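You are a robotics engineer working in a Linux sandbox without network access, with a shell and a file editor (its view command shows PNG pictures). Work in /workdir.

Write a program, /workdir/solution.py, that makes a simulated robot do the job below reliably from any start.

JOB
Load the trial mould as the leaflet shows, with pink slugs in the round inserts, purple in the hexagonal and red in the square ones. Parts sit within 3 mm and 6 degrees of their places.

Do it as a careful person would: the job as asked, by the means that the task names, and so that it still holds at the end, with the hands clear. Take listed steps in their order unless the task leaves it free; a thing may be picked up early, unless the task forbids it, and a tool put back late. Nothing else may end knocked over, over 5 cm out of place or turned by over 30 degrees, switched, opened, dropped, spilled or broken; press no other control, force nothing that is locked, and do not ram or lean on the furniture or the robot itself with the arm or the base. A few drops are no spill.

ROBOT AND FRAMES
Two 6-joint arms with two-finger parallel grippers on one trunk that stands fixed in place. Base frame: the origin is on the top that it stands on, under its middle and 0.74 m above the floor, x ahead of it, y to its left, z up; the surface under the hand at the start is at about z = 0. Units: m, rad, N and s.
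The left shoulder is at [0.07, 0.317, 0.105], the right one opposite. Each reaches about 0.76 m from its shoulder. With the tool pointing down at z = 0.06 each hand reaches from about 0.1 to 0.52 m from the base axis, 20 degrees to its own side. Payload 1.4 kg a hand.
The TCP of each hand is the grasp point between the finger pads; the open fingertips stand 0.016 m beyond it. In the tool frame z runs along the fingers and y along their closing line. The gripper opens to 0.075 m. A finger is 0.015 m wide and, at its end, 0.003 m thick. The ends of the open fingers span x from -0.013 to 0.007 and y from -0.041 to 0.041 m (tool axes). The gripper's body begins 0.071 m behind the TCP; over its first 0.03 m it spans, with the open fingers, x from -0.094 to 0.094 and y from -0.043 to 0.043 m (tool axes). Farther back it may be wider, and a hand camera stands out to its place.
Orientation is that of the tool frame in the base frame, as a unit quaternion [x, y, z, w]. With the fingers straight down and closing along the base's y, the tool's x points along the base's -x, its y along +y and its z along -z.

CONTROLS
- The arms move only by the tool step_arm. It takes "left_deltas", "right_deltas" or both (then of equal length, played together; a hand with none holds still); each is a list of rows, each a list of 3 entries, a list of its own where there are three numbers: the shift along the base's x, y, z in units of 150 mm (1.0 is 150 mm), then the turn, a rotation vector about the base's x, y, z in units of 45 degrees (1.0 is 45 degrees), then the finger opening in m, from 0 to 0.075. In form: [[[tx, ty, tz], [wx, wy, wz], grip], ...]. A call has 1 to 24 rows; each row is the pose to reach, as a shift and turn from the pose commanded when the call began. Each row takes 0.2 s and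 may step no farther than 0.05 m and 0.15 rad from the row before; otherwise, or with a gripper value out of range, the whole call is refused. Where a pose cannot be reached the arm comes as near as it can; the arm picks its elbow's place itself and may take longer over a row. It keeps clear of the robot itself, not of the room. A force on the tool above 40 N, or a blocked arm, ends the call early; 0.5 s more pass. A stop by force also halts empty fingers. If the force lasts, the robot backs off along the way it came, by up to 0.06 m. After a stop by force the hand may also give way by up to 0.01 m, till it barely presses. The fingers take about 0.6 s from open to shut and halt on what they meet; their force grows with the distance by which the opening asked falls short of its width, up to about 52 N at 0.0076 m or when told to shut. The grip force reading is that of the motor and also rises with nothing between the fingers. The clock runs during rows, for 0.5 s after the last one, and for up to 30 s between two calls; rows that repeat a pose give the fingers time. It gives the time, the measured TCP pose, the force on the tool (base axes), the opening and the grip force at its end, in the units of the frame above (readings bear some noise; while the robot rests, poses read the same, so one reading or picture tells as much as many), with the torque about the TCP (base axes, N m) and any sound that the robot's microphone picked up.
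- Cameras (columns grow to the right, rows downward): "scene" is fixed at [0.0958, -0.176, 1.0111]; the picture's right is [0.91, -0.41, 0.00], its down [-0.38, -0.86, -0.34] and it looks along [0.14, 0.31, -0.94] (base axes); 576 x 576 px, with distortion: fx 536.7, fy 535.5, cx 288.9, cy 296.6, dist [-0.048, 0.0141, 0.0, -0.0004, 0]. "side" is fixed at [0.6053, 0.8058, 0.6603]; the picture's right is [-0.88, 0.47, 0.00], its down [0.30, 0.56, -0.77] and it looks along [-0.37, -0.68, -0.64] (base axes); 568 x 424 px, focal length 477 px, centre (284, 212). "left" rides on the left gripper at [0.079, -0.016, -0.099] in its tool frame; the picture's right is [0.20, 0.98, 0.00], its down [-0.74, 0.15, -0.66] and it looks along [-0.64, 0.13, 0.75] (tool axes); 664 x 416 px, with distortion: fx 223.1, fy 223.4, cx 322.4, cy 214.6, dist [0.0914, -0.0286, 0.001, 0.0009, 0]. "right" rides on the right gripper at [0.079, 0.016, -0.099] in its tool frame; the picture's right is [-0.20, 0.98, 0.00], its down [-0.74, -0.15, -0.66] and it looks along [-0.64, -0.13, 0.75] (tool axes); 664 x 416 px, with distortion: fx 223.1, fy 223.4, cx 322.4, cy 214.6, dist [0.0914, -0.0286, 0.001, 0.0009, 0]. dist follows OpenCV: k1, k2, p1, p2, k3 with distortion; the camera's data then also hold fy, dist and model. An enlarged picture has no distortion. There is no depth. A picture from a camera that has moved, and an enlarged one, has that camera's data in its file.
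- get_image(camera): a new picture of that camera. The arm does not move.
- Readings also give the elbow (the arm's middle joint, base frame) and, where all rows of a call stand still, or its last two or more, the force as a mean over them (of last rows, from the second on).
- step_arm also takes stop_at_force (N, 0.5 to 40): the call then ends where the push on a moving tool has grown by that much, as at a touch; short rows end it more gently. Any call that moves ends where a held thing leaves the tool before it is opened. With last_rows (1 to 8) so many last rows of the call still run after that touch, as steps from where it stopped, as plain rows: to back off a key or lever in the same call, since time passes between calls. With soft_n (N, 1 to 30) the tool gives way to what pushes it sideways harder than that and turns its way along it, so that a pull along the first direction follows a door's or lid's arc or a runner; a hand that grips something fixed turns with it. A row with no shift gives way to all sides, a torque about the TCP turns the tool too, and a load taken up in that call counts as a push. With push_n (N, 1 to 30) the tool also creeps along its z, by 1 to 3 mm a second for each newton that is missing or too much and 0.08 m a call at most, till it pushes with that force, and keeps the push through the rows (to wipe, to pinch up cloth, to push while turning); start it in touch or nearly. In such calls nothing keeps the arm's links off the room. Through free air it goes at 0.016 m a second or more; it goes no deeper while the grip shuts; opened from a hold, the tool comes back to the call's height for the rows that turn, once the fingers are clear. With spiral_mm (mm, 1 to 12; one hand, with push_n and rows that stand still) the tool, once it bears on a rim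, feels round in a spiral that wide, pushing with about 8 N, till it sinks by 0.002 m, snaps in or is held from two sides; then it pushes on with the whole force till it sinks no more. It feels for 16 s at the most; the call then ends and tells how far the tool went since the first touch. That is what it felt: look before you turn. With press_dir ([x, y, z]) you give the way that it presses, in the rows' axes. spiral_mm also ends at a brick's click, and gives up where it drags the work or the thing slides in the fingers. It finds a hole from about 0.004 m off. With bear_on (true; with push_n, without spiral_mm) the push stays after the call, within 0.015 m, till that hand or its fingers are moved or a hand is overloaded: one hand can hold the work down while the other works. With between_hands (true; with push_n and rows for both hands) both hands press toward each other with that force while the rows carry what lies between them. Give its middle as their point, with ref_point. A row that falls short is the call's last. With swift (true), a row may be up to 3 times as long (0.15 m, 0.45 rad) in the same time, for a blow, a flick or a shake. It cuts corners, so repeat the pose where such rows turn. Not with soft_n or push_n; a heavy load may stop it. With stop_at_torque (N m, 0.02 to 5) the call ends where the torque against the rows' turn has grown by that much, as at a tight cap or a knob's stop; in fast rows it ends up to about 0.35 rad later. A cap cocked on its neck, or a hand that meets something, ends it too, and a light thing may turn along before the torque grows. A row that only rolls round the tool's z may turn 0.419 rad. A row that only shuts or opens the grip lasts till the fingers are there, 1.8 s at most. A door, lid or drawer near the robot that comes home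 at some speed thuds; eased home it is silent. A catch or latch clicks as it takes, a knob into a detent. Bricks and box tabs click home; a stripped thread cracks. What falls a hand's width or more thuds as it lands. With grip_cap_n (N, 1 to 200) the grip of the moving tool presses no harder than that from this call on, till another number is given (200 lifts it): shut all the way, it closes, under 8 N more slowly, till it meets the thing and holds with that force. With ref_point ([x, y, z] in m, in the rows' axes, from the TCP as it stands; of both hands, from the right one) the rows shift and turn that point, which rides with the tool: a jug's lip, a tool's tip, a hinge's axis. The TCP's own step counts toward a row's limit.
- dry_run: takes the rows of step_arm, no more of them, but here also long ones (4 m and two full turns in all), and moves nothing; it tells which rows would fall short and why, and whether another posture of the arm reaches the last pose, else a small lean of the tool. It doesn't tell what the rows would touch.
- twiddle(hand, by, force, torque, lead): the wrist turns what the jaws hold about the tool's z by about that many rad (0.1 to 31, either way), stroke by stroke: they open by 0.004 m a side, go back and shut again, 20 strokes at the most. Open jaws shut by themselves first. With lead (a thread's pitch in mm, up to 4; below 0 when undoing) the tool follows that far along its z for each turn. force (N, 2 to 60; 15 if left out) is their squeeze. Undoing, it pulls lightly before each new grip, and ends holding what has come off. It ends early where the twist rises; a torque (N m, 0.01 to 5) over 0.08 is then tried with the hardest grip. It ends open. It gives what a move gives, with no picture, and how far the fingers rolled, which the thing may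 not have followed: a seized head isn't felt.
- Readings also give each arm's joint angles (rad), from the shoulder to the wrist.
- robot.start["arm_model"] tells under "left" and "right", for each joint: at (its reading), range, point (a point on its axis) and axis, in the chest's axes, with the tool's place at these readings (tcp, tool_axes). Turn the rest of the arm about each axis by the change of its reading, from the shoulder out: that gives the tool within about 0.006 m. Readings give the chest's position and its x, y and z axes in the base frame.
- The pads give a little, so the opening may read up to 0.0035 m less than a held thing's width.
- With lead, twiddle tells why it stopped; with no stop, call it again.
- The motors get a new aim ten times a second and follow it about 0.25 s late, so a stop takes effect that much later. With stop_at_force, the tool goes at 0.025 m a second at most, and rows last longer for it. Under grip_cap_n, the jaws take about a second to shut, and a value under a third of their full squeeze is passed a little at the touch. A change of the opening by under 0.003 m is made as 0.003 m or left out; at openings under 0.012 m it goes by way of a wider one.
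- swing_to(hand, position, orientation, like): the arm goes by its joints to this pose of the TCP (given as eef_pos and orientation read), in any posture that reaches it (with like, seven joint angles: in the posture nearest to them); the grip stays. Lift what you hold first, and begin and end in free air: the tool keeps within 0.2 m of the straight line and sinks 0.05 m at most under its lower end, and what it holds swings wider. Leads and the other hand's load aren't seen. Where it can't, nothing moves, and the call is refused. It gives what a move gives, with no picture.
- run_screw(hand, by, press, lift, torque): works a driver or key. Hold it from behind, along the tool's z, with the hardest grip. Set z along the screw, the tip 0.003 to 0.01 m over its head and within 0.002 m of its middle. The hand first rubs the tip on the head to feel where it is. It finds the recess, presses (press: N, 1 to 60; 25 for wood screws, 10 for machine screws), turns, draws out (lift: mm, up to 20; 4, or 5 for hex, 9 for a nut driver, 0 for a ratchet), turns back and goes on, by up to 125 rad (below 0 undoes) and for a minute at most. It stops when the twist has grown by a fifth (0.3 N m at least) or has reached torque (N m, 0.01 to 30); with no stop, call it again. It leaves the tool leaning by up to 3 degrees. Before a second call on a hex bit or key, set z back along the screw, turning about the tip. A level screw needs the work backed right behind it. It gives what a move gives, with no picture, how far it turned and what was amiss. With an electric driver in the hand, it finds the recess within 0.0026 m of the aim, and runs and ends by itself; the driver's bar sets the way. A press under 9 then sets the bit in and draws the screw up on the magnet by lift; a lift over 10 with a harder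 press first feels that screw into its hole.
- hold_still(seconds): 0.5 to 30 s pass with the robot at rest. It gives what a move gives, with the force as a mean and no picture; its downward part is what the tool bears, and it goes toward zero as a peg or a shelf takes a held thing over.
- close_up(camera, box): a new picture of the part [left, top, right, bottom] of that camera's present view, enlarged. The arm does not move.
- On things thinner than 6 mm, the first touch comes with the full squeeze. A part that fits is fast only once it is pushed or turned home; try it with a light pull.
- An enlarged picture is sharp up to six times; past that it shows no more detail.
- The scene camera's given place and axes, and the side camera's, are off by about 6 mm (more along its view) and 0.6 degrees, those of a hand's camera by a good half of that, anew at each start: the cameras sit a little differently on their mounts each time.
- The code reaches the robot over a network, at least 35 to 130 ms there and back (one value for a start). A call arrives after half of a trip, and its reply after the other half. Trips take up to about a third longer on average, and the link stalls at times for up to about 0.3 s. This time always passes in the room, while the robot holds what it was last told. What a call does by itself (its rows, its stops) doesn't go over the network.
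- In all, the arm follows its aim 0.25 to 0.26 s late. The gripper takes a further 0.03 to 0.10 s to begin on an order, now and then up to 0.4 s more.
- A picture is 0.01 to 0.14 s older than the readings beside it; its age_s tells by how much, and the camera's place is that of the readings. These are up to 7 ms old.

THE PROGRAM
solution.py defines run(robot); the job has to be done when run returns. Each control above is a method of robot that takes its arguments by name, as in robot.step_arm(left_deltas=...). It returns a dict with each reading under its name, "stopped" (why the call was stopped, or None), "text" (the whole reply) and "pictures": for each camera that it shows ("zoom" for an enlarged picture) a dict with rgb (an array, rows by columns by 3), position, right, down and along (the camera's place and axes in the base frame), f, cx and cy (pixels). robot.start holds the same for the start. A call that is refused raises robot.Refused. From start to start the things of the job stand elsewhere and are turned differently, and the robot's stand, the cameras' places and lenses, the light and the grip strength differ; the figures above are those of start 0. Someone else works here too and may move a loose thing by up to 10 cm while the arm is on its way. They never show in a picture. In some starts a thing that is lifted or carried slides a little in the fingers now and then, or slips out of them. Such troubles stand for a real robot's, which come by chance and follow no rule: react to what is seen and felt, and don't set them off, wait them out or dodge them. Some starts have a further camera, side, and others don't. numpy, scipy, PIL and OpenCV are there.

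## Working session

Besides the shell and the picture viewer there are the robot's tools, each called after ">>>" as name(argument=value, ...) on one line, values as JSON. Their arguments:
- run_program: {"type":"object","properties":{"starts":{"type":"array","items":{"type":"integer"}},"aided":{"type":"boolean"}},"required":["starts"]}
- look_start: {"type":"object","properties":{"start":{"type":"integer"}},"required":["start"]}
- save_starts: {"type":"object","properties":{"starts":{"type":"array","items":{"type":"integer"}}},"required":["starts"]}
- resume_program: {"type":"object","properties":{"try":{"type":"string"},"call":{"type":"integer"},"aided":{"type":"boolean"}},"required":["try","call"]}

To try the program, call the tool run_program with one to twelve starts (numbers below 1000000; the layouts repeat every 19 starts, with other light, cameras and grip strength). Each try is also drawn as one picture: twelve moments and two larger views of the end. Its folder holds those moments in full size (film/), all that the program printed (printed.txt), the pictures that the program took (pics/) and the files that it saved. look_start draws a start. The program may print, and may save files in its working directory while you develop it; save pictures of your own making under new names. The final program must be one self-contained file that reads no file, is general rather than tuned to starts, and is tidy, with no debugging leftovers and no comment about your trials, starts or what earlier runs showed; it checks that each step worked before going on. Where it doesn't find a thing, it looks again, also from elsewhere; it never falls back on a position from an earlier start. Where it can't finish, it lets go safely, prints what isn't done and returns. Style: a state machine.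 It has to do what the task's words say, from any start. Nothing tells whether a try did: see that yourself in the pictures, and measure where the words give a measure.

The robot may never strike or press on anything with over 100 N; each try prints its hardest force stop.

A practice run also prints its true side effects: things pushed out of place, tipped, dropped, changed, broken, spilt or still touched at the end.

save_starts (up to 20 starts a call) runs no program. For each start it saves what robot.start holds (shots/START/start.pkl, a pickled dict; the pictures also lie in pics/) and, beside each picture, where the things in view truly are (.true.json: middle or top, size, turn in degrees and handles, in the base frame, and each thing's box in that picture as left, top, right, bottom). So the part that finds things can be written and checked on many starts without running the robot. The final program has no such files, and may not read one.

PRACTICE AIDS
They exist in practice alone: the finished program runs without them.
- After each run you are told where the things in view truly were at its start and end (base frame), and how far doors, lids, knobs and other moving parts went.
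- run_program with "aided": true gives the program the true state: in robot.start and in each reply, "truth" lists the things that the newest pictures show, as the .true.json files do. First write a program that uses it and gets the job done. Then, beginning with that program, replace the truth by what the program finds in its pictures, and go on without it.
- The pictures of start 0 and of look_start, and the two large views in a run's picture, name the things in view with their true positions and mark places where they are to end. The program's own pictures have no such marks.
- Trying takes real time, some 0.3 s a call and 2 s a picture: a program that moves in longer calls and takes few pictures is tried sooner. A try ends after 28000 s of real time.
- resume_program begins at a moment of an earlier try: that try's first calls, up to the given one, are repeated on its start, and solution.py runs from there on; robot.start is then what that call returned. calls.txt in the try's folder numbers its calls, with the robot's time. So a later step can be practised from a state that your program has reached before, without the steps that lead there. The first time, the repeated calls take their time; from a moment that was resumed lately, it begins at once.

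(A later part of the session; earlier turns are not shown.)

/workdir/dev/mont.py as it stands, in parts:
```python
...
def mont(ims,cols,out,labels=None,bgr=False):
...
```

```bash
cd /workdir; cat dev/src/e_view.py dev/src/f_kin.py
```

```text
# ---------------------------------------------------------------------------- pictures and fitting

class View:
    """A picture with its lens, the camera's pose and the blocks that hide parts of the scene."""

    def __init__(self, picture, camera, blocks=()):
        self.rgb, self.camera, self.blocks = picture["rgb"], camera, list(blocks)
        self.size = np.array(self.rgb.shape[1::-1])
        self.focal = np.array([picture["f"], picture.get("fy", picture["f"])])
        self.centre = np.array([picture["cx"], picture["cy"]]) - 0.5
        self.distortion = np.array(picture.get("dist", np.zeros(5)), float)
        self.tone = cv2.GaussianBlur(np.sqrt(self.rgb.astype(np.float32) / 255), (0, 0), 0.7)
        self.fields = {}

    @property
    def eye(self):
        return self.camera[:3, 3]

    def project(self, points):
        local = (np.asarray(points) - self.eye) @ self.camera[:3, :3]
        depth = np.maximum(local[..., 2], 1e-4)
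        x, y = local[..., 0] / depth, local[..., 1] / depth
        k1, k2, p1, p2, k3 = self.distortion
        square = np.minimum(x * x + y * y, 3.0)
        gain = 1 + square * (k1 + square * (k2 + square * k3))
        return np.stack([x * gain + 2 * p1 * x * y + p2 * (square + 2 * x * x),
                         y * gain + p1 * (square + 2 * y * y) + 2 * p2 * x * y], -1) * self.focal + self.centre

    def rays(self, pixels):
        ideal = cv2.undistortPoints(((np.reshape(pixels, (-1, 1, 2)) - self.centre) / self.focal),
                                    np.eye(3), self.distortion)[:, 0]
        return unit(np.column_stack([ideal, np.ones(len(ideal))])) @ self.camera[:3, :3].T

    def on_plane(self, pixels, z):
        rays = self.rays(pixels)
        return self.eye + rays * ((z - self.eye[2]) / np.minimum(rays[:, 2], -1e-3))[:, None]

    def inside(self, pixels, border=3):
        return ((pixels > border) & (pixels < self.size - 1 - border)).all(-1)

    def sees(self, points, blocks=()):
        return self.inside(self.project(points)) & ~hidden(points, self.eye, self.blocks + list(blocks), 1 * MM)

    def scale_at(self, point):
        """Pixels per metre at a point."""
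        return self.focal[0] / max((point - self.eye) @ self.camera[:3, 2], 0.03)

    @staticmethod
    def sample(image, pixels):
        pixels = pixels.astype(np.float32)
        return cv2.remap(image, pixels[..., 0], pixels[..., 1], cv2.INTER_LINEAR, borderMode=cv2.BORDER_REPLICATE)

    def edge_field(self, blur):
        """Edge strength as a vector at twice the edge normal's angle, spread over about blur pixels."""
        level = max(0, round(2 * np.log2(max(blur, 1))))
        if not self.fields:
            gx, gy = (cv2.Sobel(self.tone, cv2.CV_32F, *order) / 8 for order in ((1, 0), (0, 1)))
            doubled = np.dstack([(gx * gx - gy * gy).sum(2), 2 * (gx * gy).sum(2)])
            power = length(doubled)[..., None]
            self.fields[None] = doubled / (power + 0.02 ** 2 + power ** 1.5 * 0)
        if level not in self.fields:
            self.fields[level] = cv2.GaussianBlur(self.fields[None], (0, 0), 2 ** (level / 2))
        return self.fields[level]


class Outline:
    """The visible edge points of a shape at some pose in a view, and how they move with the pose."""

    def __init__(self, view, shape, where, blocks=()):
        eye = apply(inverse(where), view.eye)
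        points, tangents, weights = shape.edges_facing(eye)
        keep = ~hidden(points + 2 * MM * unit(eye - points), eye, shape.blocks, -0.1 * MM)
        self.whole = weights[keep].sum()
        keep[keep] = view.sees(apply(where, points[keep]), blocks)
        points, tangents, self.weights = points[keep], tangents[keep], weights[keep]
        world = apply(where, points)
        self.pixels = view.project(world)
        slide = np.stack([view.project(world + 1e-5 * axis) - self.pixels for axis in where[:3, :3].T], -1) / 1e-5
        self.motion = np.concatenate([slide, np.cross((points - shape.middle)[:, None], slide)], -1)
        run = np.einsum("nij,nj->ni", slide, tangents)
        self.scale = view.scale_at(apply(where, shape.middle))
        self.weights = self.weights * np.minimum(length(run) / self.scale, 1)
        self.along = unit(run)
        self.across = self.along[:, ::-1] * [1, -1]

    def support(self, view, steps, blur):
        """Mean edge support after each of many small changes of pose."""
        every = max(1, len(self.pixels) // 150)
        across, weights = self.across[::every], self.weights[::every]
        moved = self.pixels[::every] + (steps @ self.motion[::every].reshape(-1, 6).T).reshape(len(steps), -1, 2)
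        doubled = np.column_stack([across[:, 0] ** 2 - across[:, 1] ** 2, 2 * across[:, 0] * across[:, 1]])
        values = view.sample(view.edge_field(blur), moved) * view.inside(moved, 0)[..., None]
        return values.reshape(len(steps), -1) @ (doubled * weights[:, None]).ravel() / weights.sum()

    def match(self, view, reach):
        """Distance to the likeliest picture edge across each point, and how clear that edge is."""
        offsets = np.arange(-reach - 1.5, reach + 1.51, 0.5)
        line = self.pixels[:, None] + offsets[:, None] * self.across[:, None]
        profile = sum(view.sample(view.tone, line + k * self.along[:, None]) for k in (-1.2, 0, 1.2)) / 3
        slope = length(profile[:, 3:] - profile[:, :-3]) / 1.5
        offsets = offsets[1:-2] + 0.25
        peaks = (slope[:, 1:-1] >= slope[:, :-2]) & (slope[:, 1:-1] > slope[:, 2:])
        appeal = peaks * np.sqrt(slope[:, 1:-1]) * np.exp(-(offsets[1:-1] / reach) ** 2)
        rows, best = np.arange(len(slope)), appeal.argmax(1) + 1
        left, top, right = (slope[rows, best + k] for k in (-1, 0, 1))
        distance = offsets[best] + np.clip(0.25 * (left - right) / np.minimum(left - 2 * top + right, -1e-9), -0.5, 0.5)
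        return distance, top ** 2 / (top ** 2 + 0.015 ** 2) * (appeal.max(1) > 0)


@dataclass
class Fit:
    """A fitted pose: the share of edges found, the share of them in view, and the information gained."""
    where: np.ndarray
    quality: float = 0.0
    seen: float = 0.0
    information: np.ndarray = field(default_factory=lambda: np.zeros((6, 6)))


def spread(shift, rise, lean, yaw):
    """Standard deviations of a pose, from mm and degrees."""
    return np.array([shift * MM, shift * MM, rise * MM, lean * DEG, lean * DEG, yaw * DEG]) + 1e-6


def refine(views, shape, start, prior, sigma, blocks=(), reaches=(2.0, 1.2, 0.7, 0.5, 0.4)):
    """Pull a shape's edges on to those in the pictures, looking less far (mm) in each round."""
    where = start
    for reach in reaches:
        slopes, distances, weights, widths, seen = [], [], [], [], 0.0
        for view in views:
            outline = Outline(view, shape, where, blocks)
            if len(outline.pixels) < 8:
                continue
            pixels = max(reach * MM * outline.scale, 1.5)
            distance, clarity = outline.match(view, pixels)
            noise = np.hypot(0.35, 0.08 * MM * outline.scale)
            slopes.append(np.einsum("ni,nij->nj", outline.across, outline.motion) / noise)
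            distances.append(distance / noise)
            weights.append(np.column_stack([outline.weights, clarity]))
            widths.append(np.full(len(distance), max(0.3 * pixels / noise, 1.0)))
            seen = max(seen, outline.weights.sum() / outline.whole)
        if not slopes:
            return Fit(where)
        slopes, distances, weights, widths = map(np.concatenate, (slopes, distances, weights, widths))
        drift, step = step_between(prior, where, shape.middle), np.zeros(6)
        for _ in range(5):
            trust = weights.prod(1) / (4 * MM) / (1 + ((distances - slopes @ step) / widths) ** 2) ** 1.5
            information = slopes.T @ (slopes * trust[:, None])
            step = np.linalg.solve(information + np.diag(sigma ** -2), slopes.T @ (trust * distances) - drift / sigma ** 2)
        where = nudged(where, step, shape.middle)
    found = weights.prod(1) * np.exp(-0.5 * ((distances - slopes @ step) / 2.0) ** 2)
    return Fit(where, found.sum() / weights[:, 0].sum(), seen, information)


def locate(views, shape, guesses, sigma, blocks=(), tries=600, keep=3):
    """Best fit of a shape near any of the guessed poses, each uncertain by sigma."""
    random, view, leads = np.random.default_rng(0), views[0], []
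    play = max(sigma[:3].max(), sigma[3:5].max() * shape.radius / 2)
    for guess in guesses:
        outline = Outline(view, shape, guess, blocks)
        if len(outline.pixels) < 8:
            continue
        steps, size = np.zeros((1, 6)), 1.0
        while True:
            blur = max(0.4 * size * play, 0.5 * MM) * outline.scale
            steps = np.vstack([steps, steps[random.integers(len(steps), size=tries)]
                               + random.normal(size=(tries, 6)) * sigma * size])
            score = outline.support(view, steps, blur) * np.exp(-0.02 * ((steps / sigma) ** 2).sum(1))
            steps, size = steps[np.argsort(-score)[:12]], size / 2
            if size * play < 0.4 * MM:
                break
        leads.append((score.max(), nudged(guess, steps[0], shape.middle), guess))
    leads.sort(key=lambda lead: -lead[0])
    fits = [refine(views, shape, start, guess, sigma, blocks) for _, start, guess in leads[:keep]]
    return max(fits, key=lambda fit: fit.quality * min(fit.seen, 0.5), default=Fit(guesses[0]))


# ---------------------------------------------------------------------------- kinematics and calibration

class Linkage:
    """The arm's geometry.  Angles: swing, shoulder, elbow, wrist pitch, wrist side tilt and roll."""

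    LOW = np.array([-2.4, -1.53, 0.42, -1.53, -1.53, -2.05])
    HIGH = np.array([2.4, 2.05, 3.05, 1.53, 1.53, 2.05])

    def __init__(self, model, chest):
        points, axes = np.array(model["point"]) + chest, np.array(model["axis"])
        self.foot = points[0] * [1, 1, 0]
        self.shoulder = np.array([length(points[1, :2] - points[0, :2]), 0, points[1, 2]])
        self.upper, self.fore = length(points[3] - points[1]), length(points[4] - points[3])
        self.crank = model["at"][3] - np.arccos(unit(points[3] - points[1]) @ unit(points[4] - points[3]))
        wrist = points[5] + axes[5] * ((points[6] - points[5]) @ axes[5])
        self.drop = length(wrist - points[4])
        self.tool = np.array(model["tool_axes"]) @ (np.array(model["tcp"]) + chest - wrist)

    def joints(self, angles):
        """Places of the shoulder, elbow, pitch joint and wrist, and the tool's rotation."""
        swing, shoulder, elbow, pitch, side, roll = np.moveaxis(angles, -1, 0)
        plane, places = about(2, swing), [np.broadcast_to(self.shoulder, angles.shape[:-1] + (3,))]
        for link, angle in ((self.upper, shoulder), (self.fore, shoulder + elbow - self.crank),
                            (self.drop, shoulder + elbow + pitch)):
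            places.append(places[-1] + link * np.stack([np.sin(angle), 0 * angle, np.cos(angle)], -1))
        rotation = plane @ about(1, shoulder + elbow + pitch - np.pi) @ about(0, side) @ about(2, roll) @ DOWN
        return [self.foot + np.einsum("...ij,...j->...i", plane, place) for place in places], rotation

    def forward(self, angles):
        places, rotation = self.joints(angles)
        return pose(places[-1] + rotation @ self.tool, rotation)

    def solve(self, tool):
        """Angles for tool poses; out of reach, the elbow comes out straight."""
        wrist = tool[..., :3, 3] - tool[..., :3, :3] @ self.tool - self.foot
        swing = np.arctan2(wrist[..., 1], wrist[..., 0])
        local = about(2, -swing) @ tool[..., :3, :3] @ DOWN
        tilt = np.arctan2(-local[..., 0, 2], local[..., 2, 2])
        out = length(wrist[..., :2]) - self.drop * np.sin(tilt) - self.shoulder[0]
        up = wrist[..., 2] + self.drop * np.cos(tilt) - self.shoulder[2]
        bend = np.arccos(np.clip((out ** 2 + up ** 2 - self.upper ** 2 - self.fore ** 2)
                                 / (2 * self.upper * self.fore), -1, 1))
        shoulder = np.arctan2(out, up) - np.arctan2(self.fore * np.sin(bend), self.upper + self.fore * np.cos(bend))
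        elbow = bend + self.crank
        return np.stack([swing, shoulder, elbow, np.pi - tilt - shoulder - elbow,
                         -np.arcsin(np.clip(local[..., 1, 2], -1, 1)),
                         np.arctan2(local[..., 1, 0], local[..., 1, 1])], -1)


class Calibration:
    """The joints' zero errors and the camera's place on the hand, from views of the mould and fingertips."""

    TIP = np.array([6.0, 1.3, 16.0]) * MM
    SIGMA = np.r_[np.array([0.01, 2, 2, 5, 3, 5]) * DEG, spread(3.5, 3.5, 0.35, 0.35), 2 * MM]
    PLAY = np.array([0.03, 0.05, 0.05, 0.15, 0.2, 0.2]) * DEG

    def __init__(self, linkage, nominal_mount):
        self.linkage, self.nominal_mount = linkage, nominal_mount
        self.values = np.zeros(13)
        self.sightings, self.tips = [], []

    def true_tool(self, reading, values=None):
        values = self.values if values is None else values
        return raised(self.linkage.forward(self.linkage.solve(reading) + values[:6]), values[12])

    def angles_for(self, tool):
        return self.linkage.solve(raised(tool, -self.values[12])) - self.values[:6]

    def reading_for(self, tool):
        return self.linkage.forward(self.angles_for(tool))

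    def mount(self, values=None):
        values = self.values if values is None else values
        return nudged(self.nominal_mount, values[6:12], np.zeros(3))

    def add_tips(self, opening, rays):
        """Directions, in the camera's axes, in which the two fingertips were seen."""
        self.tips += [(self.TIP * [1, side, 1] + [0, side * opening / 2, 0], ray) for side, ray in zip((-1, 1), rays)]

    def add_sighting(self, reading, camera, fit):
        """A fit of the mould, weighted by its information and by the play in the joints."""
        angles, relative = self.linkage.solve(reading), inverse(camera) @ fit.where
        wobble = self.linkage.forward(angles + np.diag(self.PLAY)) @ inverse(self.linkage.forward(angles))
        play = step_between(fit.where, wobble @ fit.where, MOULD.middle)
        covariance = np.linalg.inv(fit.information + np.eye(6)) + play.T @ play + np.diag(spread(0.15, 0.15, 0.05, 0.05) ** 2)
        self.sightings.append((reading, relative, np.linalg.cholesky(np.linalg.inv(covariance)).T))

    def solve(self, mould):
        """Update the calibration; returns the mould's pose in the corrected frame."""
        readings, relatives, weights = map(np.array, zip(*self.sightings))

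        def residuals(x):
            seen = self.true_tool(readings, x) @ self.mount(x) @ relatives
            errors = step_between(seen, flat_pose(x[13], x[14], 0, x[15]), MOULD.middle)
            tips = [np.cross(apply(inverse(self.mount(x)), tip), ray) / (0.3 * MM) for tip, ray in self.tips]
            return np.concatenate([np.einsum("nij,nj->ni", weights, errors).ravel(), *tips, x[:13] / self.SIGMA])

        start = np.r_[self.values, mould[0, 3], mould[1, 3], yaw_of(mould)]
        result = least_squares(residuals, start, x_scale=0.01, loss="soft_l1", f_scale=2.0)
        self.values = result.x[:13]
        return flat_pose(result.x[13], result.x[14], 0, result.x[15])


def camera_pose(picture):
    axes = np.column_stack([picture["right"], picture["down"], picture["along"]])
    return pose(picture["position"], Rotation.from_matrix(axes).as_matrix())


def fingertip_rays(view, tool, opening):
    """Directions in which a view shows the two open fingertips against the bare table, or None."""
    rays = []
    for side in (-1, 1):
        tip = apply(tool, Calibration.TIP * [1, side, 1] + [0, side * opening / 2, 0])
        expected, scale = view.project(tip), view.scale_at(tip)
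        inward = view.project(tip - 15 * MM * tool[:3, 2] - 4 * MM * tool[:3, 0] + side * 2 * MM * tool[:3, 1])
        outward = unit(expected - inward)
        grid = np.moveaxis(np.mgrid[-16:16:0.1, -16:16:0.1], 0, -1) @ np.array([outward, outward[::-1] * [1, -1]])
        pixels = expected + grid * MM * scale
        patch = view.sample(view.rgb, pixels).astype(np.float32)
        green = cv2.GaussianBlur(patch[..., 1], (0, 0), 1.5)
        dark, bright = np.percentile(green[:40], 5), np.median(green[-80:])
        count, labels, stats, _ = cv2.connectedComponentsWithStats((green < (dark + bright) / 2).astype(np.uint8))
        rooted = [k for k in range(1, count) if stats[k, cv2.CC_STAT_TOP] == 0]
        if bright < 1.4 * dark or not rooted:
            return None
        rows, columns = np.nonzero(labels == max(rooted, key=lambda k: stats[k, cv2.CC_STAT_AREA]))
        end, shank = rows > rows.max() - 8, np.abs(rows - (rows.max() - 40)) < 3
        if not (60 < rows.max() < 280 and np.ptp(columns[end]) < 45 and 30 < np.ptp(columns[shank]) < 90):
            return None
        rays.append(view.rays(pixels[rows.max(), round(columns[end].mean())])[0] @ view.camera[:3, :3])
    return rays
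```

```bash
cd /workdir; cat dev/exp1.py dev/viz.py dev/mont.py dev/truth.py dev/t3.py
```

```text
import pickle
class H:
    def __init__(s,robot,side):
        s.robot=robot; s.side=side; s.r=robot.start; s.grip=0.075; s.log=[]
        s.lk=Linkage(s.r['arm_model'][side],s.r['chest position']); s.cal=Calibration(s.lk,inverse(s.reading)@camera_pose(s.r['pictures'][side]))
    @property
    def reading(s): return pose(s.r[s.side+'_eef_pos'],Rotation.from_quat(s.r[s.side+'_orientation']).as_matrix())
    @property
    def tool(s): return s.cal.true_tool(s.reading)
    def go(s,T,grip=None,step=0.04,hold=0,n=1,**kw):
        if grip is not None: s.grip=grip
        for _ in range(n):
            G=s.cal.reading_for(T); dp=G[:3,3]-s.reading[:3,3]; dw=rotvec(G@inverse(s.reading))
            k=max(1,int(np.ceil(max(length(dp)/step,length(dw)/0.13))))
            rows=[[list(dp*min(i,k)/k/0.15),list(dw*min(i,k)/k/(np.pi/4)),s.grip] for i in range(1,k+1+hold)]
            s.r=s.robot.step_arm(**{s.side+'_deltas':rows},**kw)
            if s.r['stopped']: print('STOPPED',s.r['stopped'])
    def travel(s,T,grip=None):
        A=s.tool; f=s.lk.foot; a0,a1=(np.arctan2(*(X[:3,3]-f)[1::-1]) for X in (A,T)); n=int(abs(a1-a0)/0.5)+1
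        L0,L1=(inverse(flat_pose(*f,a))@X for a,X in((a0,A),(a1,T)))
        for k in range(1,n+1): s.go(flat_pose(*f,a0+(a1-a0)*k/n)@nudged(L0,step_between(L0,L1,np.zeros(3))*k/n,np.zeros(3)),grip)
    def close(s,g,**kw):
        s.grip=g; s.r=s.robot.step_arm(**{s.side+'_deltas':[[[0,0,0],[0,0,0],g]]*3},**kw)
    def show(s,tag):
        r=s.r; print(tag,r['clock'],np.round(s.tool[:3,3],4),'F',r[s.side+'_contact_force'],'w',r[s.side+'_grip_width'],r[s.side+'_grip_force'],[l for l in r['text'].split('\n') if not l.startswith(('left','right','chest','clock'))])
    def pic(s,tag,cam=None,box=None,**kw):
        cam=cam or s.side
        r=s.robot.get_image(camera=cam) if box is None else s.robot.close_up(camera=cam,box=[int(b) for b in box])
        p=list(r['pictures'].values())[0]; w=s.r[s.side+'_grip_width']
        if cam==s.side:
            s.lastreading=camera_pose(p)@inverse(s.cal.nominal_mount); tool=s.cal.true_tool(s.lastreading)
            v=View(p,tool@s.cal.mount(),placed(hand_blocks(w),tool))
        else: tool=s.tool; v=View(p,camera_pose(p))
        s.log.append(dict(tag=tag,cam=cam,pic=p,camera=v.camera,tool=tool,w=w,**kw))
        return v
    def zoom(s,tag,X,half,cam=None,**kw):
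        cam=cam or s.side
        v=View(s.robot.start['pictures'][cam],s.tool@s.cal.mount() if cam==s.side else s.ext@camera_pose(s.robot.start['pictures'][cam]))
        u=v.project(X); hp=max(half*v.scale_at(X),v.size[1]/12)*v.size/v.size[1]
        lo=np.clip(u-hp,0,v.size-2*hp)
        return s.pic(tag,cam,[*lo,*(lo+2*hp)],**kw)
def tp(p,yaw,tilt=0): return pose(p,about(2,yaw)@about(1,-tilt*DEG)@DOWN)
def run(robot):
    T=robot.start['truth']; tr=lambda t:flat_pose(*t['centre'][:2],t['foot_top_z'][0],t['yaw']*DEG)
    Tm=Tm0=tr([t for t in T if t['name']=='mould base'][0])
    side='left' if Tm[1,3]>0 else 'right'
    h=H(robot,side); foot=h.lk.foot
    azof=lambda p:np.arctan2(*(p-foot)[1::-1])
    try:
        m=Tm[:3,3]; az=azof(m); c=foot+0.21*unit(m-foot)
        for (z,yaw,tilt) in [(0.15,0,0),(0.12,50,0),(0.11,80,15),(0.11,0,0),(0.12,-50,0),(0.11,-80,15),(0.10,0,5)]:
            h.go(tp(c+z*UP,az+yaw*DEG,tilt)); v=h.pic('m'); first=len(h.cal.sightings)<3
            f=locate([v],MOULD,[Tm@flat_pose(0,0,0,a*DEG) for a in ((-6,0,6) if first else (0,))],spread(15,6,4,3) if first else spread(3,2,1,1),tries=2000)
            h.cal.add_sighting(h.lastreading,v.camera,f); Tm=h.cal.solve(Tm); print('q',f.quality)
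        for x,y in ((-.05,-.028),(.05,.028),(-.086,.05)): h.zoom('mz',apply(Tm,[x,y,.028]),0.035,where=Tm)
        E=h.ext=Tm@inverse(Tm0); print(h.cal.values)
        h.go(tp(foot+[0.12,-0.2*(1 if side=='right' else -1),0.16],-1.2 if side=='right' else 1.2)); 
        for g in (0.075,0.05,0.03,0.018):
            h.close(g); h.pic('fz',box=[200,130,450,287])
        def far(name): 
            L=[E@tr(t) for t in T if t['name']==name]; return min(L,key=lambda W:abs(length(W[:2,3]-foot[:2])-0.27))
        pins=sorted([E@tr(t) for t in T if t['name']=='guide pin'],key=lambda W:W[1,3]); ax=unit(pins[0][:3,3]-pins[1][:3,3])
        dial=shifted(pins[0],ax*0.05+[0,0,-0.008])
        for name,W,zt,op,sym,tilt in [('slug',far('silicone slug'),.022,.04,0,0),('pin',pins[0],.036,.04,0,12),('dial',dial,.041,.056,0,12)]:
            p=W[:3,3]; a=azof(p)
            if sym: a=a+wrap(yaw_of(W)+np.pi/2-a,2*np.pi/sym)
            if name in('pin','dial'): a=np.arctan2(ax[1],ax[0])+np.pi/2
            G=tp(p+zt*UP+0.002*np.array([np.cos(a),np.sin(a),0])*-1,a,tilt)
            h.go(raised(h.tool,0.12-h.tool[2,3])); h.travel(raised(G,0.12-G[2,3]),grip=op); h.go(raised(G,0.04),n=2)
            v=h.zoom(name+' pre',p+0.02*UP,0.035,where=W)
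            if name=='dial':
                f=locate([v],DIAL,[W],spread(4,2,0.01,0.01)); print('dial',f.quality,1000*(f.where-W)[:3,3]); G=shifted(G,(f.where-W)[:3,3]*[1,1,0])
            h.go(G,step=0.01,n=2,stop_at_force=10); h.show(name+' down'); h.zoom(name+' at',p+0.02*UP,0.03,where=W)
            h.close(0.0,grip_cap_n=6 if name=='slug' else 25); h.show(name+' shut'); hold=inverse(h.tool)@W; T0=h.tool
            h.zoom(name+' shut',p+0.02*UP,0.03,where=W)
            h.go(raised(T0,0.045),step=0.01); h.show(name+' up')
            h.zoom(name+' up',(h.tool@hold)[:3,3]+0.02*UP,0.03,where=h.tool@hold)
            for cam in('scene','side'): h.zoom(name+' ext',(h.tool@hold)[:3,3]+0.01*UP,0.04,cam,where=h.tool@hold)
            h.go(raised(T0,0.026 if name in('pin','dial') else 0.004),step=0.01,n=2); h.go(raised(T0,0.0),step=0.004,stop_at_force=8); h.show(name+' back')
            h.close(op); h.go(raised(h.tool,0.05))
        h.go(raised(h.tool,0.12-h.tool[2,3]))
        h.go(tp([0.36,-0.2,0.12],0.3,5),grip=0.075); h.pic('rack',pins=pins); h.zoom('rack',(pins[1][:3,3]+pins[0][:3,3])/2,0.08,pins=pins)
        h.go(tp([0.35,-0.55,0.12],-0.7,5)); h.pic('lid')
    finally: pickle.dump(h.log,open('log.pkl','wb'))
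import sys,pickle; sys.path.insert(0,'/workdir/dev')
from core import *
from mont import mont
np.set_printoptions(precision=2,suppress=True,linewidth=170)
def draw(view,items,up=1,crop=None):
    im=cv2.resize(view.rgb,None,fx=up,fy=up,interpolation=cv2.INTER_CUBIC)
    for it in items:
        shape,where=it[:2]
        o=Outline(view,shape,where,it[2] if len(it)>2 else ())
        if not len(o.pixels): continue
        d,c=o.match(view,max(1.5,0.4*MM*o.scale))
        for u,dd,cc in zip(o.pixels,d,c):
            cv2.circle(im,tuple(np.round(((u+.5)*up-.5)*16).astype(int)),8,(255,0,0) if abs(dd)<0.8 and cc>.4 else (0,80,255),-1,cv2.LINE_AA,4)
    return im
import cv2, numpy as np
def mont(ims,cols,out,labels=None,bgr=False):
    h=max(i.shape[0] for i in ims); w=max(i.shape[1] for i in ims)
    rows=(len(ims)+cols-1)//cols
    G=np.zeros((rows*h,cols*w,3),np.uint8)
    for k,im in enumerate(ims):
        im=np.ascontiguousarray(im if bgr else im[...,::-1])
        if labels: cv2.putText(im,str(labels[k]),(5,16),0,0.5,(0,255,255),1)
        G[k//cols*h:k//cols*h+im.shape[0],k%cols*w:k%cols*w+im.shape[1]]=im
    cv2.imwrite(out,G)
import pickle, json, numpy as np
def things(i):
    th={}
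    for c in ('scene','left','right','side'):
        try: L=json.load(open(f'/workdir/shots/{i}/pics/000_{c}.true.json'))['things']
        except FileNotFoundError: continue
        for t in L: th[(t['name'],tuple(t['centre']))]=t
    return [th[k] for k in sorted(th)]
if __name__=='__main__':
    for i in range(19):
        T=things(i)
        b=[t for t in T if t['name']=='mould base'][0]
        o=np.array([0.06,0.3*np.sign(b['centre'][1])])
        s=f'{i:2d} '
        for t in T:
            d=np.array(t['centre'][:2])-o
            s+=f"{t['name'][:2]}{np.hypot(*d):.2f}/{np.degrees(np.arctan2(d[1],d[0])):.0f} "
        print(s)
from viz import *
import time
ims=[]
for st in (0,7,14):
    L=pickle.load(open(f'runs/005_start{st}/log.pkl','rb')); S=pickle.load(open(f'shots/{st}/start.pkl','rb')); sd=L[0]['cam']
    t=[t for t in L[3]['truth'] if t['name']=='mould base'][0]
    Tm=flat_pose(*t['centre'][:2],0,np.radians(t['yaw']))
    lk=Linkage(S['arm_model'][sd],S['chest position'])
    rd=lambda r:pose(r[sd+'_eef_pos'],Rotation.from_quat(r[sd+'_orientation']).as_matrix())
    cal=Calibration(lk,inverse(rd(S))@camera_pose(S['pictures'][sd]))
    if st==0: print(vars(lk)); print(lk.solve(rd(S)),S[sd+'_joint angles'], 1000*(lk.forward(lk.solve(rd(S)))-rd(S))[:3,3])
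    for l in L:
        reading=camera_pose(l['pic'])@inverse(cal.nominal_mount); tool=cal.true_tool(reading); w=l['reading'][sd+'_grip_width']
        if l['tag'][:2]=='fz':
            v=View(l['pic'],tool@cal.mount()); rays=fingertip_rays(v,tool,w)
            if rays is None: print('  no tips',w); continue
            print('  tips',w,[1000*np.cross(apply(inverse(cal.mount()),cal.TIP*[1,s,1]+[0,s*w/2,0]),r)[:2] for s,r in zip((-1,1),rays)])
    for l in L[2:19]:
        reading=camera_pose(l['pic'])@inverse(cal.nominal_mount); tool=cal.true_tool(reading)
        v=View(l['pic'],tool@cal.mount(),placed(hand_blocks(0.075),tool)); t0=time.time()
        first=len(cal.sightings)<3
        f=locate([v],MOULD,[Tm@flat_pose(0,0,0,a*DEG) for a in ((-6,0,6) if first else (0,))],spread(15,6,4,3) if first else spread(3,2,1,1),tries=2000 if first else 600)
        t1=time.time(); e=step_between(Tm,f.where,MOULD.middle)
        if f.quality>.45: cal.add_sighting(reading,v.camera,f); Tm=cal.solve(Tm)
        print(st,'q %.2f seen %.2f'%(f.quality,f.seen),e[:3]*1000,e[3:]/DEG,'%.2f %.2f'%(t1-t0,time.time()-t1), np.sqrt(np.diag(np.linalg.inv(f.information)))/spread(1,1,1,1))
        if l is L[17]: ims.append(draw(v,[(MOULD,f.where)]))
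    print(cal.values[:6]/DEG,cal.values[6:9]*1000,cal.values[9:12]/DEG,cal.values[12]*1000)
mont(ims,3,'pics/a.png')
```

View /workdir/start0/pics/000_scene.png

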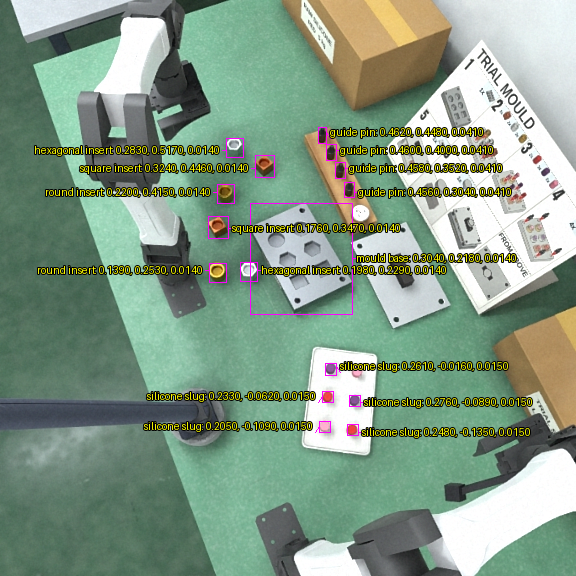

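```bash
cd /workdir; ls runs; ls runs/00[2-7]*/; ls pics | head -50; cat shots/1/pics/000_right.true.json | head -c 1500
```

```text
002_start0
003_start1
004_start1
005_start0
005_start14
005_start7
006_start1
007_start1
runs/002_start0/:
calls.txt
film
film.png
pics
printed.txt
solution.py

runs/003_start1/:
calls.txt
film
film.png
pics
printed.txt
solution.py

runs/004_start1/:
calls.txt
film
film.png
log.pkl
pics
printed.txt
solution.py

runs/005_start0/:
calls.txt
film
film.png
log.pkl
pics
printed.txt
solution.py

runs/005_start14/:
calls.txt
film
film.png
log.pkl
pics
printed.txt
solution.py

runs/005_start7/:
calls.txt
film
film.png
log.pkl
pics
printed.txt
solution.py

runs/006_start1/:
calls.txt
film
film.png
log.pkl
pics
printed.txt
solution.py

runs/007_start1/:
calls.txt
film
film.png
log.pkl
pics
printed.txt
solution.py
a.png
b.png
m0.png
m1.png
m2.png
m3.png
z0.png
z1.png
{"time_s": 0.0, "things": [{"name": "mould base", "centre": [0.245, -0.332, 0.014], "size": [0.2, 0.128, 0.028], "yaw": -92.0, "tilt": 0, "foot_top_z": [0.0, 0.028], "box": [43, -30, 377, 41]}, {"name": "round insert", "centre": [0.25, -0.136, 0.014], "size": [0.032, 0.032, 0.028], "yaw": -75.0, "tilt": 0, "foot_top_z": [0.0, 0.028]}, {"name": "silicone slug", "centre": [0.104, -0.648, 0.015], "size": [0.018, 0.018, 0.022], "yaw": -91.0, "tilt": 0, "foot_top_z": [0.004, 0.026]}, {"name": "hexagonal insert", "centre": [0.168, -0.084, 0.014], "size": [0.03, 0.035, 0.028], "yaw": -62.0, "tilt": 0, "foot_top_z": [0.0, 0.028]}, {"name": "round insert", "centre": [0.268, -0.028, 0.014], "size": [0.032, 0.032, 0.028], "yaw": -100.0, "tilt": 0, "foot_top_z": [0.0, 0.028]}, {"name": "silicone slug", "centre": [0.155, -0.595, 0.015], "size": [0.018, 0.018, 0.022], "yaw": -91.0, "tilt": 0, "foot_top_z":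 [0.004, 0.026]}, {"name": "silicone slug", "centre": [0.107, -0.54, 0.015], "size": [0.018, 0.018, 0.022], "yaw": -91.0, "tilt": 0, "foot_top_z": [0.004, 0.026]}, {"name": "square insert", "centre": [0.135, -0.236, 0.014], "size": [0.028, 0.028, 0.028], "yaw": -73.0, "tilt": 0, "foot_top_z": [0.0, 0.028]}, {"name": "silicone slug", "centre": [0.154, -0.649, 0.015], "size": [0.018, 0.018, 0.022], "yaw": -91.0, "tilt": 0, "foot_top_z": [0.004, 0.026]}, {"name": "square insert", "centre": [0.13, -0.158, 0.014], "size": [0.028, 0.028, 0.028], "yaw": -122.0, "tilt": 0, "foot_top_z": [0.0, 0.0
```

```bash
cd /workdir; ls runs/002_start0/pics; cat > dev/l1.py <<'E'
from viz import *
for r in ('006','007','004'):
    L=pickle.load(open(f'runs/{r}_start1/log.pkl','rb'))
    print(r,[(i,l['tag'],l['cam']) for i,l in enumerate(L)])
E
python3 dev/l1.py; cat runs/006_start1/printed.txt | cut -c1-220; cat runs/007_start1/printed.txt | cut -c1-220
```

```text
000_left.json
000_left.png
000_right.json
000_right.png
000_scene.json
000_scene.png
000_side.json
000_side.png
001_zoom.json
001_zoom.png
002_zoom.json
002_zoom.png
003_zoom.json
003_zoom.png
004_zoom.json
004_zoom.png
005_zoom.json
005_zoom.png
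006_zoom.json
006_zoom.png
007_zoom.json
007_zoom.png
008_zoom.json
008_zoom.png
009_zoom.json
009_zoom.png
010_zoom.json
010_zoom.png
011_zoom.json
011_zoom.png
012_zoom.json
012_zoom.png
013_zoom.json
013_zoom.png
006 [(0, 'm', 'right'), (1, 'm', 'right'), (2, 'm', 'right'), (3, 'm', 'right'), (4, 'm', 'right'), (5, 'm', 'right'), (6, 'm', 'right'), (7, 'mz', 'right'), (8, 'mz', 'right'), (9, 'mz', 'right'), (10, 'fz', 'right'), (11, 'fz', 'right'), (12, 'fz', 'right'), (13, 'fz', 'right'), (14, 'round pre', 'right'), (15, 'round at', 'right'), (16, 'round shut', 'right'), (17, 'round up', 'right'), (18, 'round ext', 'scene'), (19, 'round ext', 'side'), (20, 'hexagonal pre', 'right'), (21, 'hexagonal at', 'right'), (22, 'hexagonal shut', 'right'), (23, 'hexagonal up', 'right'), (24, 'hexagonal ext', 'scene'), (25, 'hexagonal ext', 'side'), (26, 'square pre', 'right'), (27, 'square at', 'right'), (28, 'square shut', 'right'), (29, 'square up', 'right'), (30, 'square ext', 'scene'), (31, 'square ext', 'side'), (32, 'slug pre', 'right')]
007 [(0, 'm', 'right'), (1, 'm', 'right'), (2, 'm', 'right'), (3, 'm', 'right'), (4, 'm', 'right'), (5, 'm', 'right'), (6, 'm', 'right'), (7, 'mz', 'right'), (8, 'mz', 'right'), (9, 'mz', 'right'), (10, 'fz', 'right'), (11, 'fz', 'right'), (12, 'fz', 'right'), (13, 'fz', 'right'), (14, 'slug pre', 'right'), (15, 'slug at', 'right'), (16, 'slug shut', 'right'), (17, 'slug up', 'right'), (18, 'slug ext', 'scene'), (19, 'slug ext', 'side'), (20, 'pin pre', 'right'), (21, 'pin at', 'right'), (22, 'pin shut', 'right'), (23, 'pin up', 'right'), (24, 'pin ext', 'scene'), (25, 'pin ext', 'side'), (26, 'dial pre', 'right'), (27, 'dial at', 'right'), (28, 'dial shut', 'right'), (29, 'dial up', 'right'), (30, 'dial ext', 'scene'), (31, 'dial ext', 'side'),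 (32, 'rack', 'right'), (33, 'rack', 'right'), (34, 'lid', 'right')]
004 [(0, 'grip', 'scene'), (1, 'grip', 'side'), (2, 'mould hi', 'right'), (3, 'mould hi', 'right'), (4, 'grip', 'scene'), (5, 'grip', 'side'), (6, 'mould lo', 'right'), (7, 'mould lo', 'right'), (8, 'mould lo', 'right'), (9, 'mould lo', 'right'), (10, 'grip', 'scene'), (11, 'grip', 'side'), (12, 'mid', 'right'), (13, 'pins', 'right'), (14, 'pins', 'right'), (15, 'pins', 'right'), (16, 'pins', 'right'), (17, 'lid', 'right'), (18, 'lid', 'right'), (19, 'slug', 'right'), (20, 'slug', 'right'), (21, 'mould', 'scene'), (22, 'rack', 'scene'), (23, 'mould', 'side'), (24, 'rack', 'side')]
q 0.6972773878824334
q 0.7095841442790536
q 0.7053933178127543
q 0.6932578712909663
q 0.7144582639489166
q 0.726348912903749
q 0.6886677772368679
[-3.16145020e-12 -1.02274267e-02 -3.62638979e-03 -1.20004507e-02
  6.87683710e-03  1.09156807e-02  5.32910322e-04 -2.47864991e-03
  5.75111767e-03  6.30841887e-03 -6.11216057e-04 -8.28186790e-04
 -8.44336275e-04]
round down 34.5 [ 0.2508 -0.1365  0.0277] F [1.0, 1.2, 0.5] w 0.0551 0.1 []
round shut 37.0 [ 0.2509 -0.1364  0.0273] F [0.0, 0.2, 0.3] w 0.0316 21.2 []
round up 38.6 [ 0.2512 -0.1357  0.0699] F [0.0, 0.8, -3.2] w 0.0316 20.9 []
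round back 41.8 [ 0.2506 -0.1358  0.0268] F [-1.8, -0.6, 1.7] w 0.0316 21.0 []
hexagonal down 51.8 [ 0.1693 -0.0867  0.0286] F [-0.6, -0.3, 1.4] w 0.0545 0.1 []
hexagonal shut 54.4 [ 0.1695 -0.0867  0.0276] F [0.3, 0.5, -0.2] w 0.0299 21.5 []
hexagonal up 56.1 [ 0.17   -0.0864  0.0709] F [0.3, -0.4, -2.5] w 0.0299 21.7 []
hexagonal back 59.4 [ 0.1689 -0.0867  0.0275] F [0.6, 0.6, 1.7] w 0.0299 21.9 []
square down 68.9 [ 0.1318 -0.1609  0.0301] F [0.5, 2.8, 0.6] w 0.0548 0.1 []
square shut 71.6 [ 0.1315 -0.1607  0.0297] F [0.7, 1.1, -0.1] w 0.0281 21.8 []
square up 73.2 [ 0.1317 -0.1601  0.073 ] F [1.0, -0.6, -4.1] w 0.0281 21.8 []
square back 76.6 [ 0.1314 -0.1607  0.0308] F [-0.3, -0.4, -0.1] w 0.0281 21.3 []
STOPPED stopped in row 7 (right hand): the arm was blocked (arm near the robot's body); the commanded pose is now the measured one
Traceback (most recent call last):
  File "solution.py", line 633, in run
    h.go(G,step=0.01,n=2,stop_at_force=10); h.show(name+' down'); h.zoom(name+' at',p+0.02*UP,0.03,where=W)
    ~~~~^^^^^^^^^^^^^^^^^^^^^^^^^^^^^^^^^^
  File "solution.py", line 580, in go
    s.r=s.robot.step_arm(**{s.side+'_deltas':rows},**kw)
        ~~~~~~~~~~~~~~~~^^^^^^^^^^^^^^^^^^^^^^^^^^^^^^^^
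Refused: the rows must be a list of 1 to 24 entries
q 0.6994374629337758
q 0.7067714210043733
q 0.7073800435069929
q 0.6905178171862705
q 0.7144499800352528
q 0.7250994338398729
q 0.7169866434539587
[-2.19925494e-12 -1.06540626e-02  4.67390851e-03 -1.92822854e-02
  6.85278968e-03  2.06277230e-02  9.61608967e-04 -1.41559355e-03
  4.58536638e-03  5.95140890e-03 -5.73208116e-05 -6.05574343e-04
 -4.72658909e-04]
slug down 31.6 [ 0.1151 -0.5415  0.0256] F [-0.7, 1.0, 0.6] w 0.04 0.1 []
slug shut 34.5 [ 0.1149 -0.5414  0.0251] F [-0.1, -0.7, 0.4] w 0.0174 10.4 []
slug up 36.1 [ 0.115  -0.5411  0.0686] F [0.3, 0.2, -1.3] w 0.0171 9.6 []
slug back 39.3 [ 0.1144 -0.5416  0.025 ] F [0.3, 0.3, 1.0] w 0.0171 9.9 []
pin down 52.3 [ 0.4067 -0.2406  0.0463] F [2.1, 0.9, -0.2] w 0.0403 0.1 []
pin shut 54.7 [ 0.4072 -0.2418  0.0466] F [2.6, 0.2, 0.3] w 0.0174 21.5 []
pin up 56.4 [ 0.4092 -0.2414  0.0905] F [0.2, 0.3, -2.5] w 0.0174 20.4 []
pin back 60.4 [ 0.4078 -0.2422  0.0472] F [0.3, -0.8, 1.0] w 0.0174 20.8 []
dial 0.6301079754475964 [  7.09915968 -11.69904896   0.71712536]
dial down 69.1 [ 0.4131 -0.3016  0.0454] F [2.9, 0.9, 5.5] w 0.0563 0.1 []
dial shut 71.6 [ 0.4138 -0.3012  0.0453] F [-2.3, -0.8, 3.1] w 0.0368 21.2 []
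dial up 73.2 [ 0.4138 -0.3013  0.0856] F [0.0, -0.7, -2.0] w 0.0368 21.3 []
dial back 77.2 [ 0.4146 -0.3002  0.0468] F [-0.3, 0.2, 1.7] w 0.0368 21.3 []
```

```bash
cd /workdir; cat > dev/l1.py <<'E'
from viz import *
L=pickle.load(open(f'runs/007_start1/log.pkl','rb'))
idx=[20,23,24,25,26,29,30,31,33]
mont([cv2.resize(L[i]['pic']['rgb'],None,fx=416/L[i]['pic']['rgb'].shape[0],fy=416/L[i]['pic']['rgb'].shape[0]) for i in idx],3,'pics/a.png',[L[i]['tag'] for i in idx])
ims=[cv2.imread(f'runs/002_start0/pics/{i:03d}_zoom.png') for i in (1,2,3,4,5,10)]
mont([cv2.resize(i,None,fx=576/i.shape[1],fy=576/i.shape[1]) for i in ims],3,'pics/b.png',bgr=True)
E
python3 dev/l1.py
```

```text
(no output)
```

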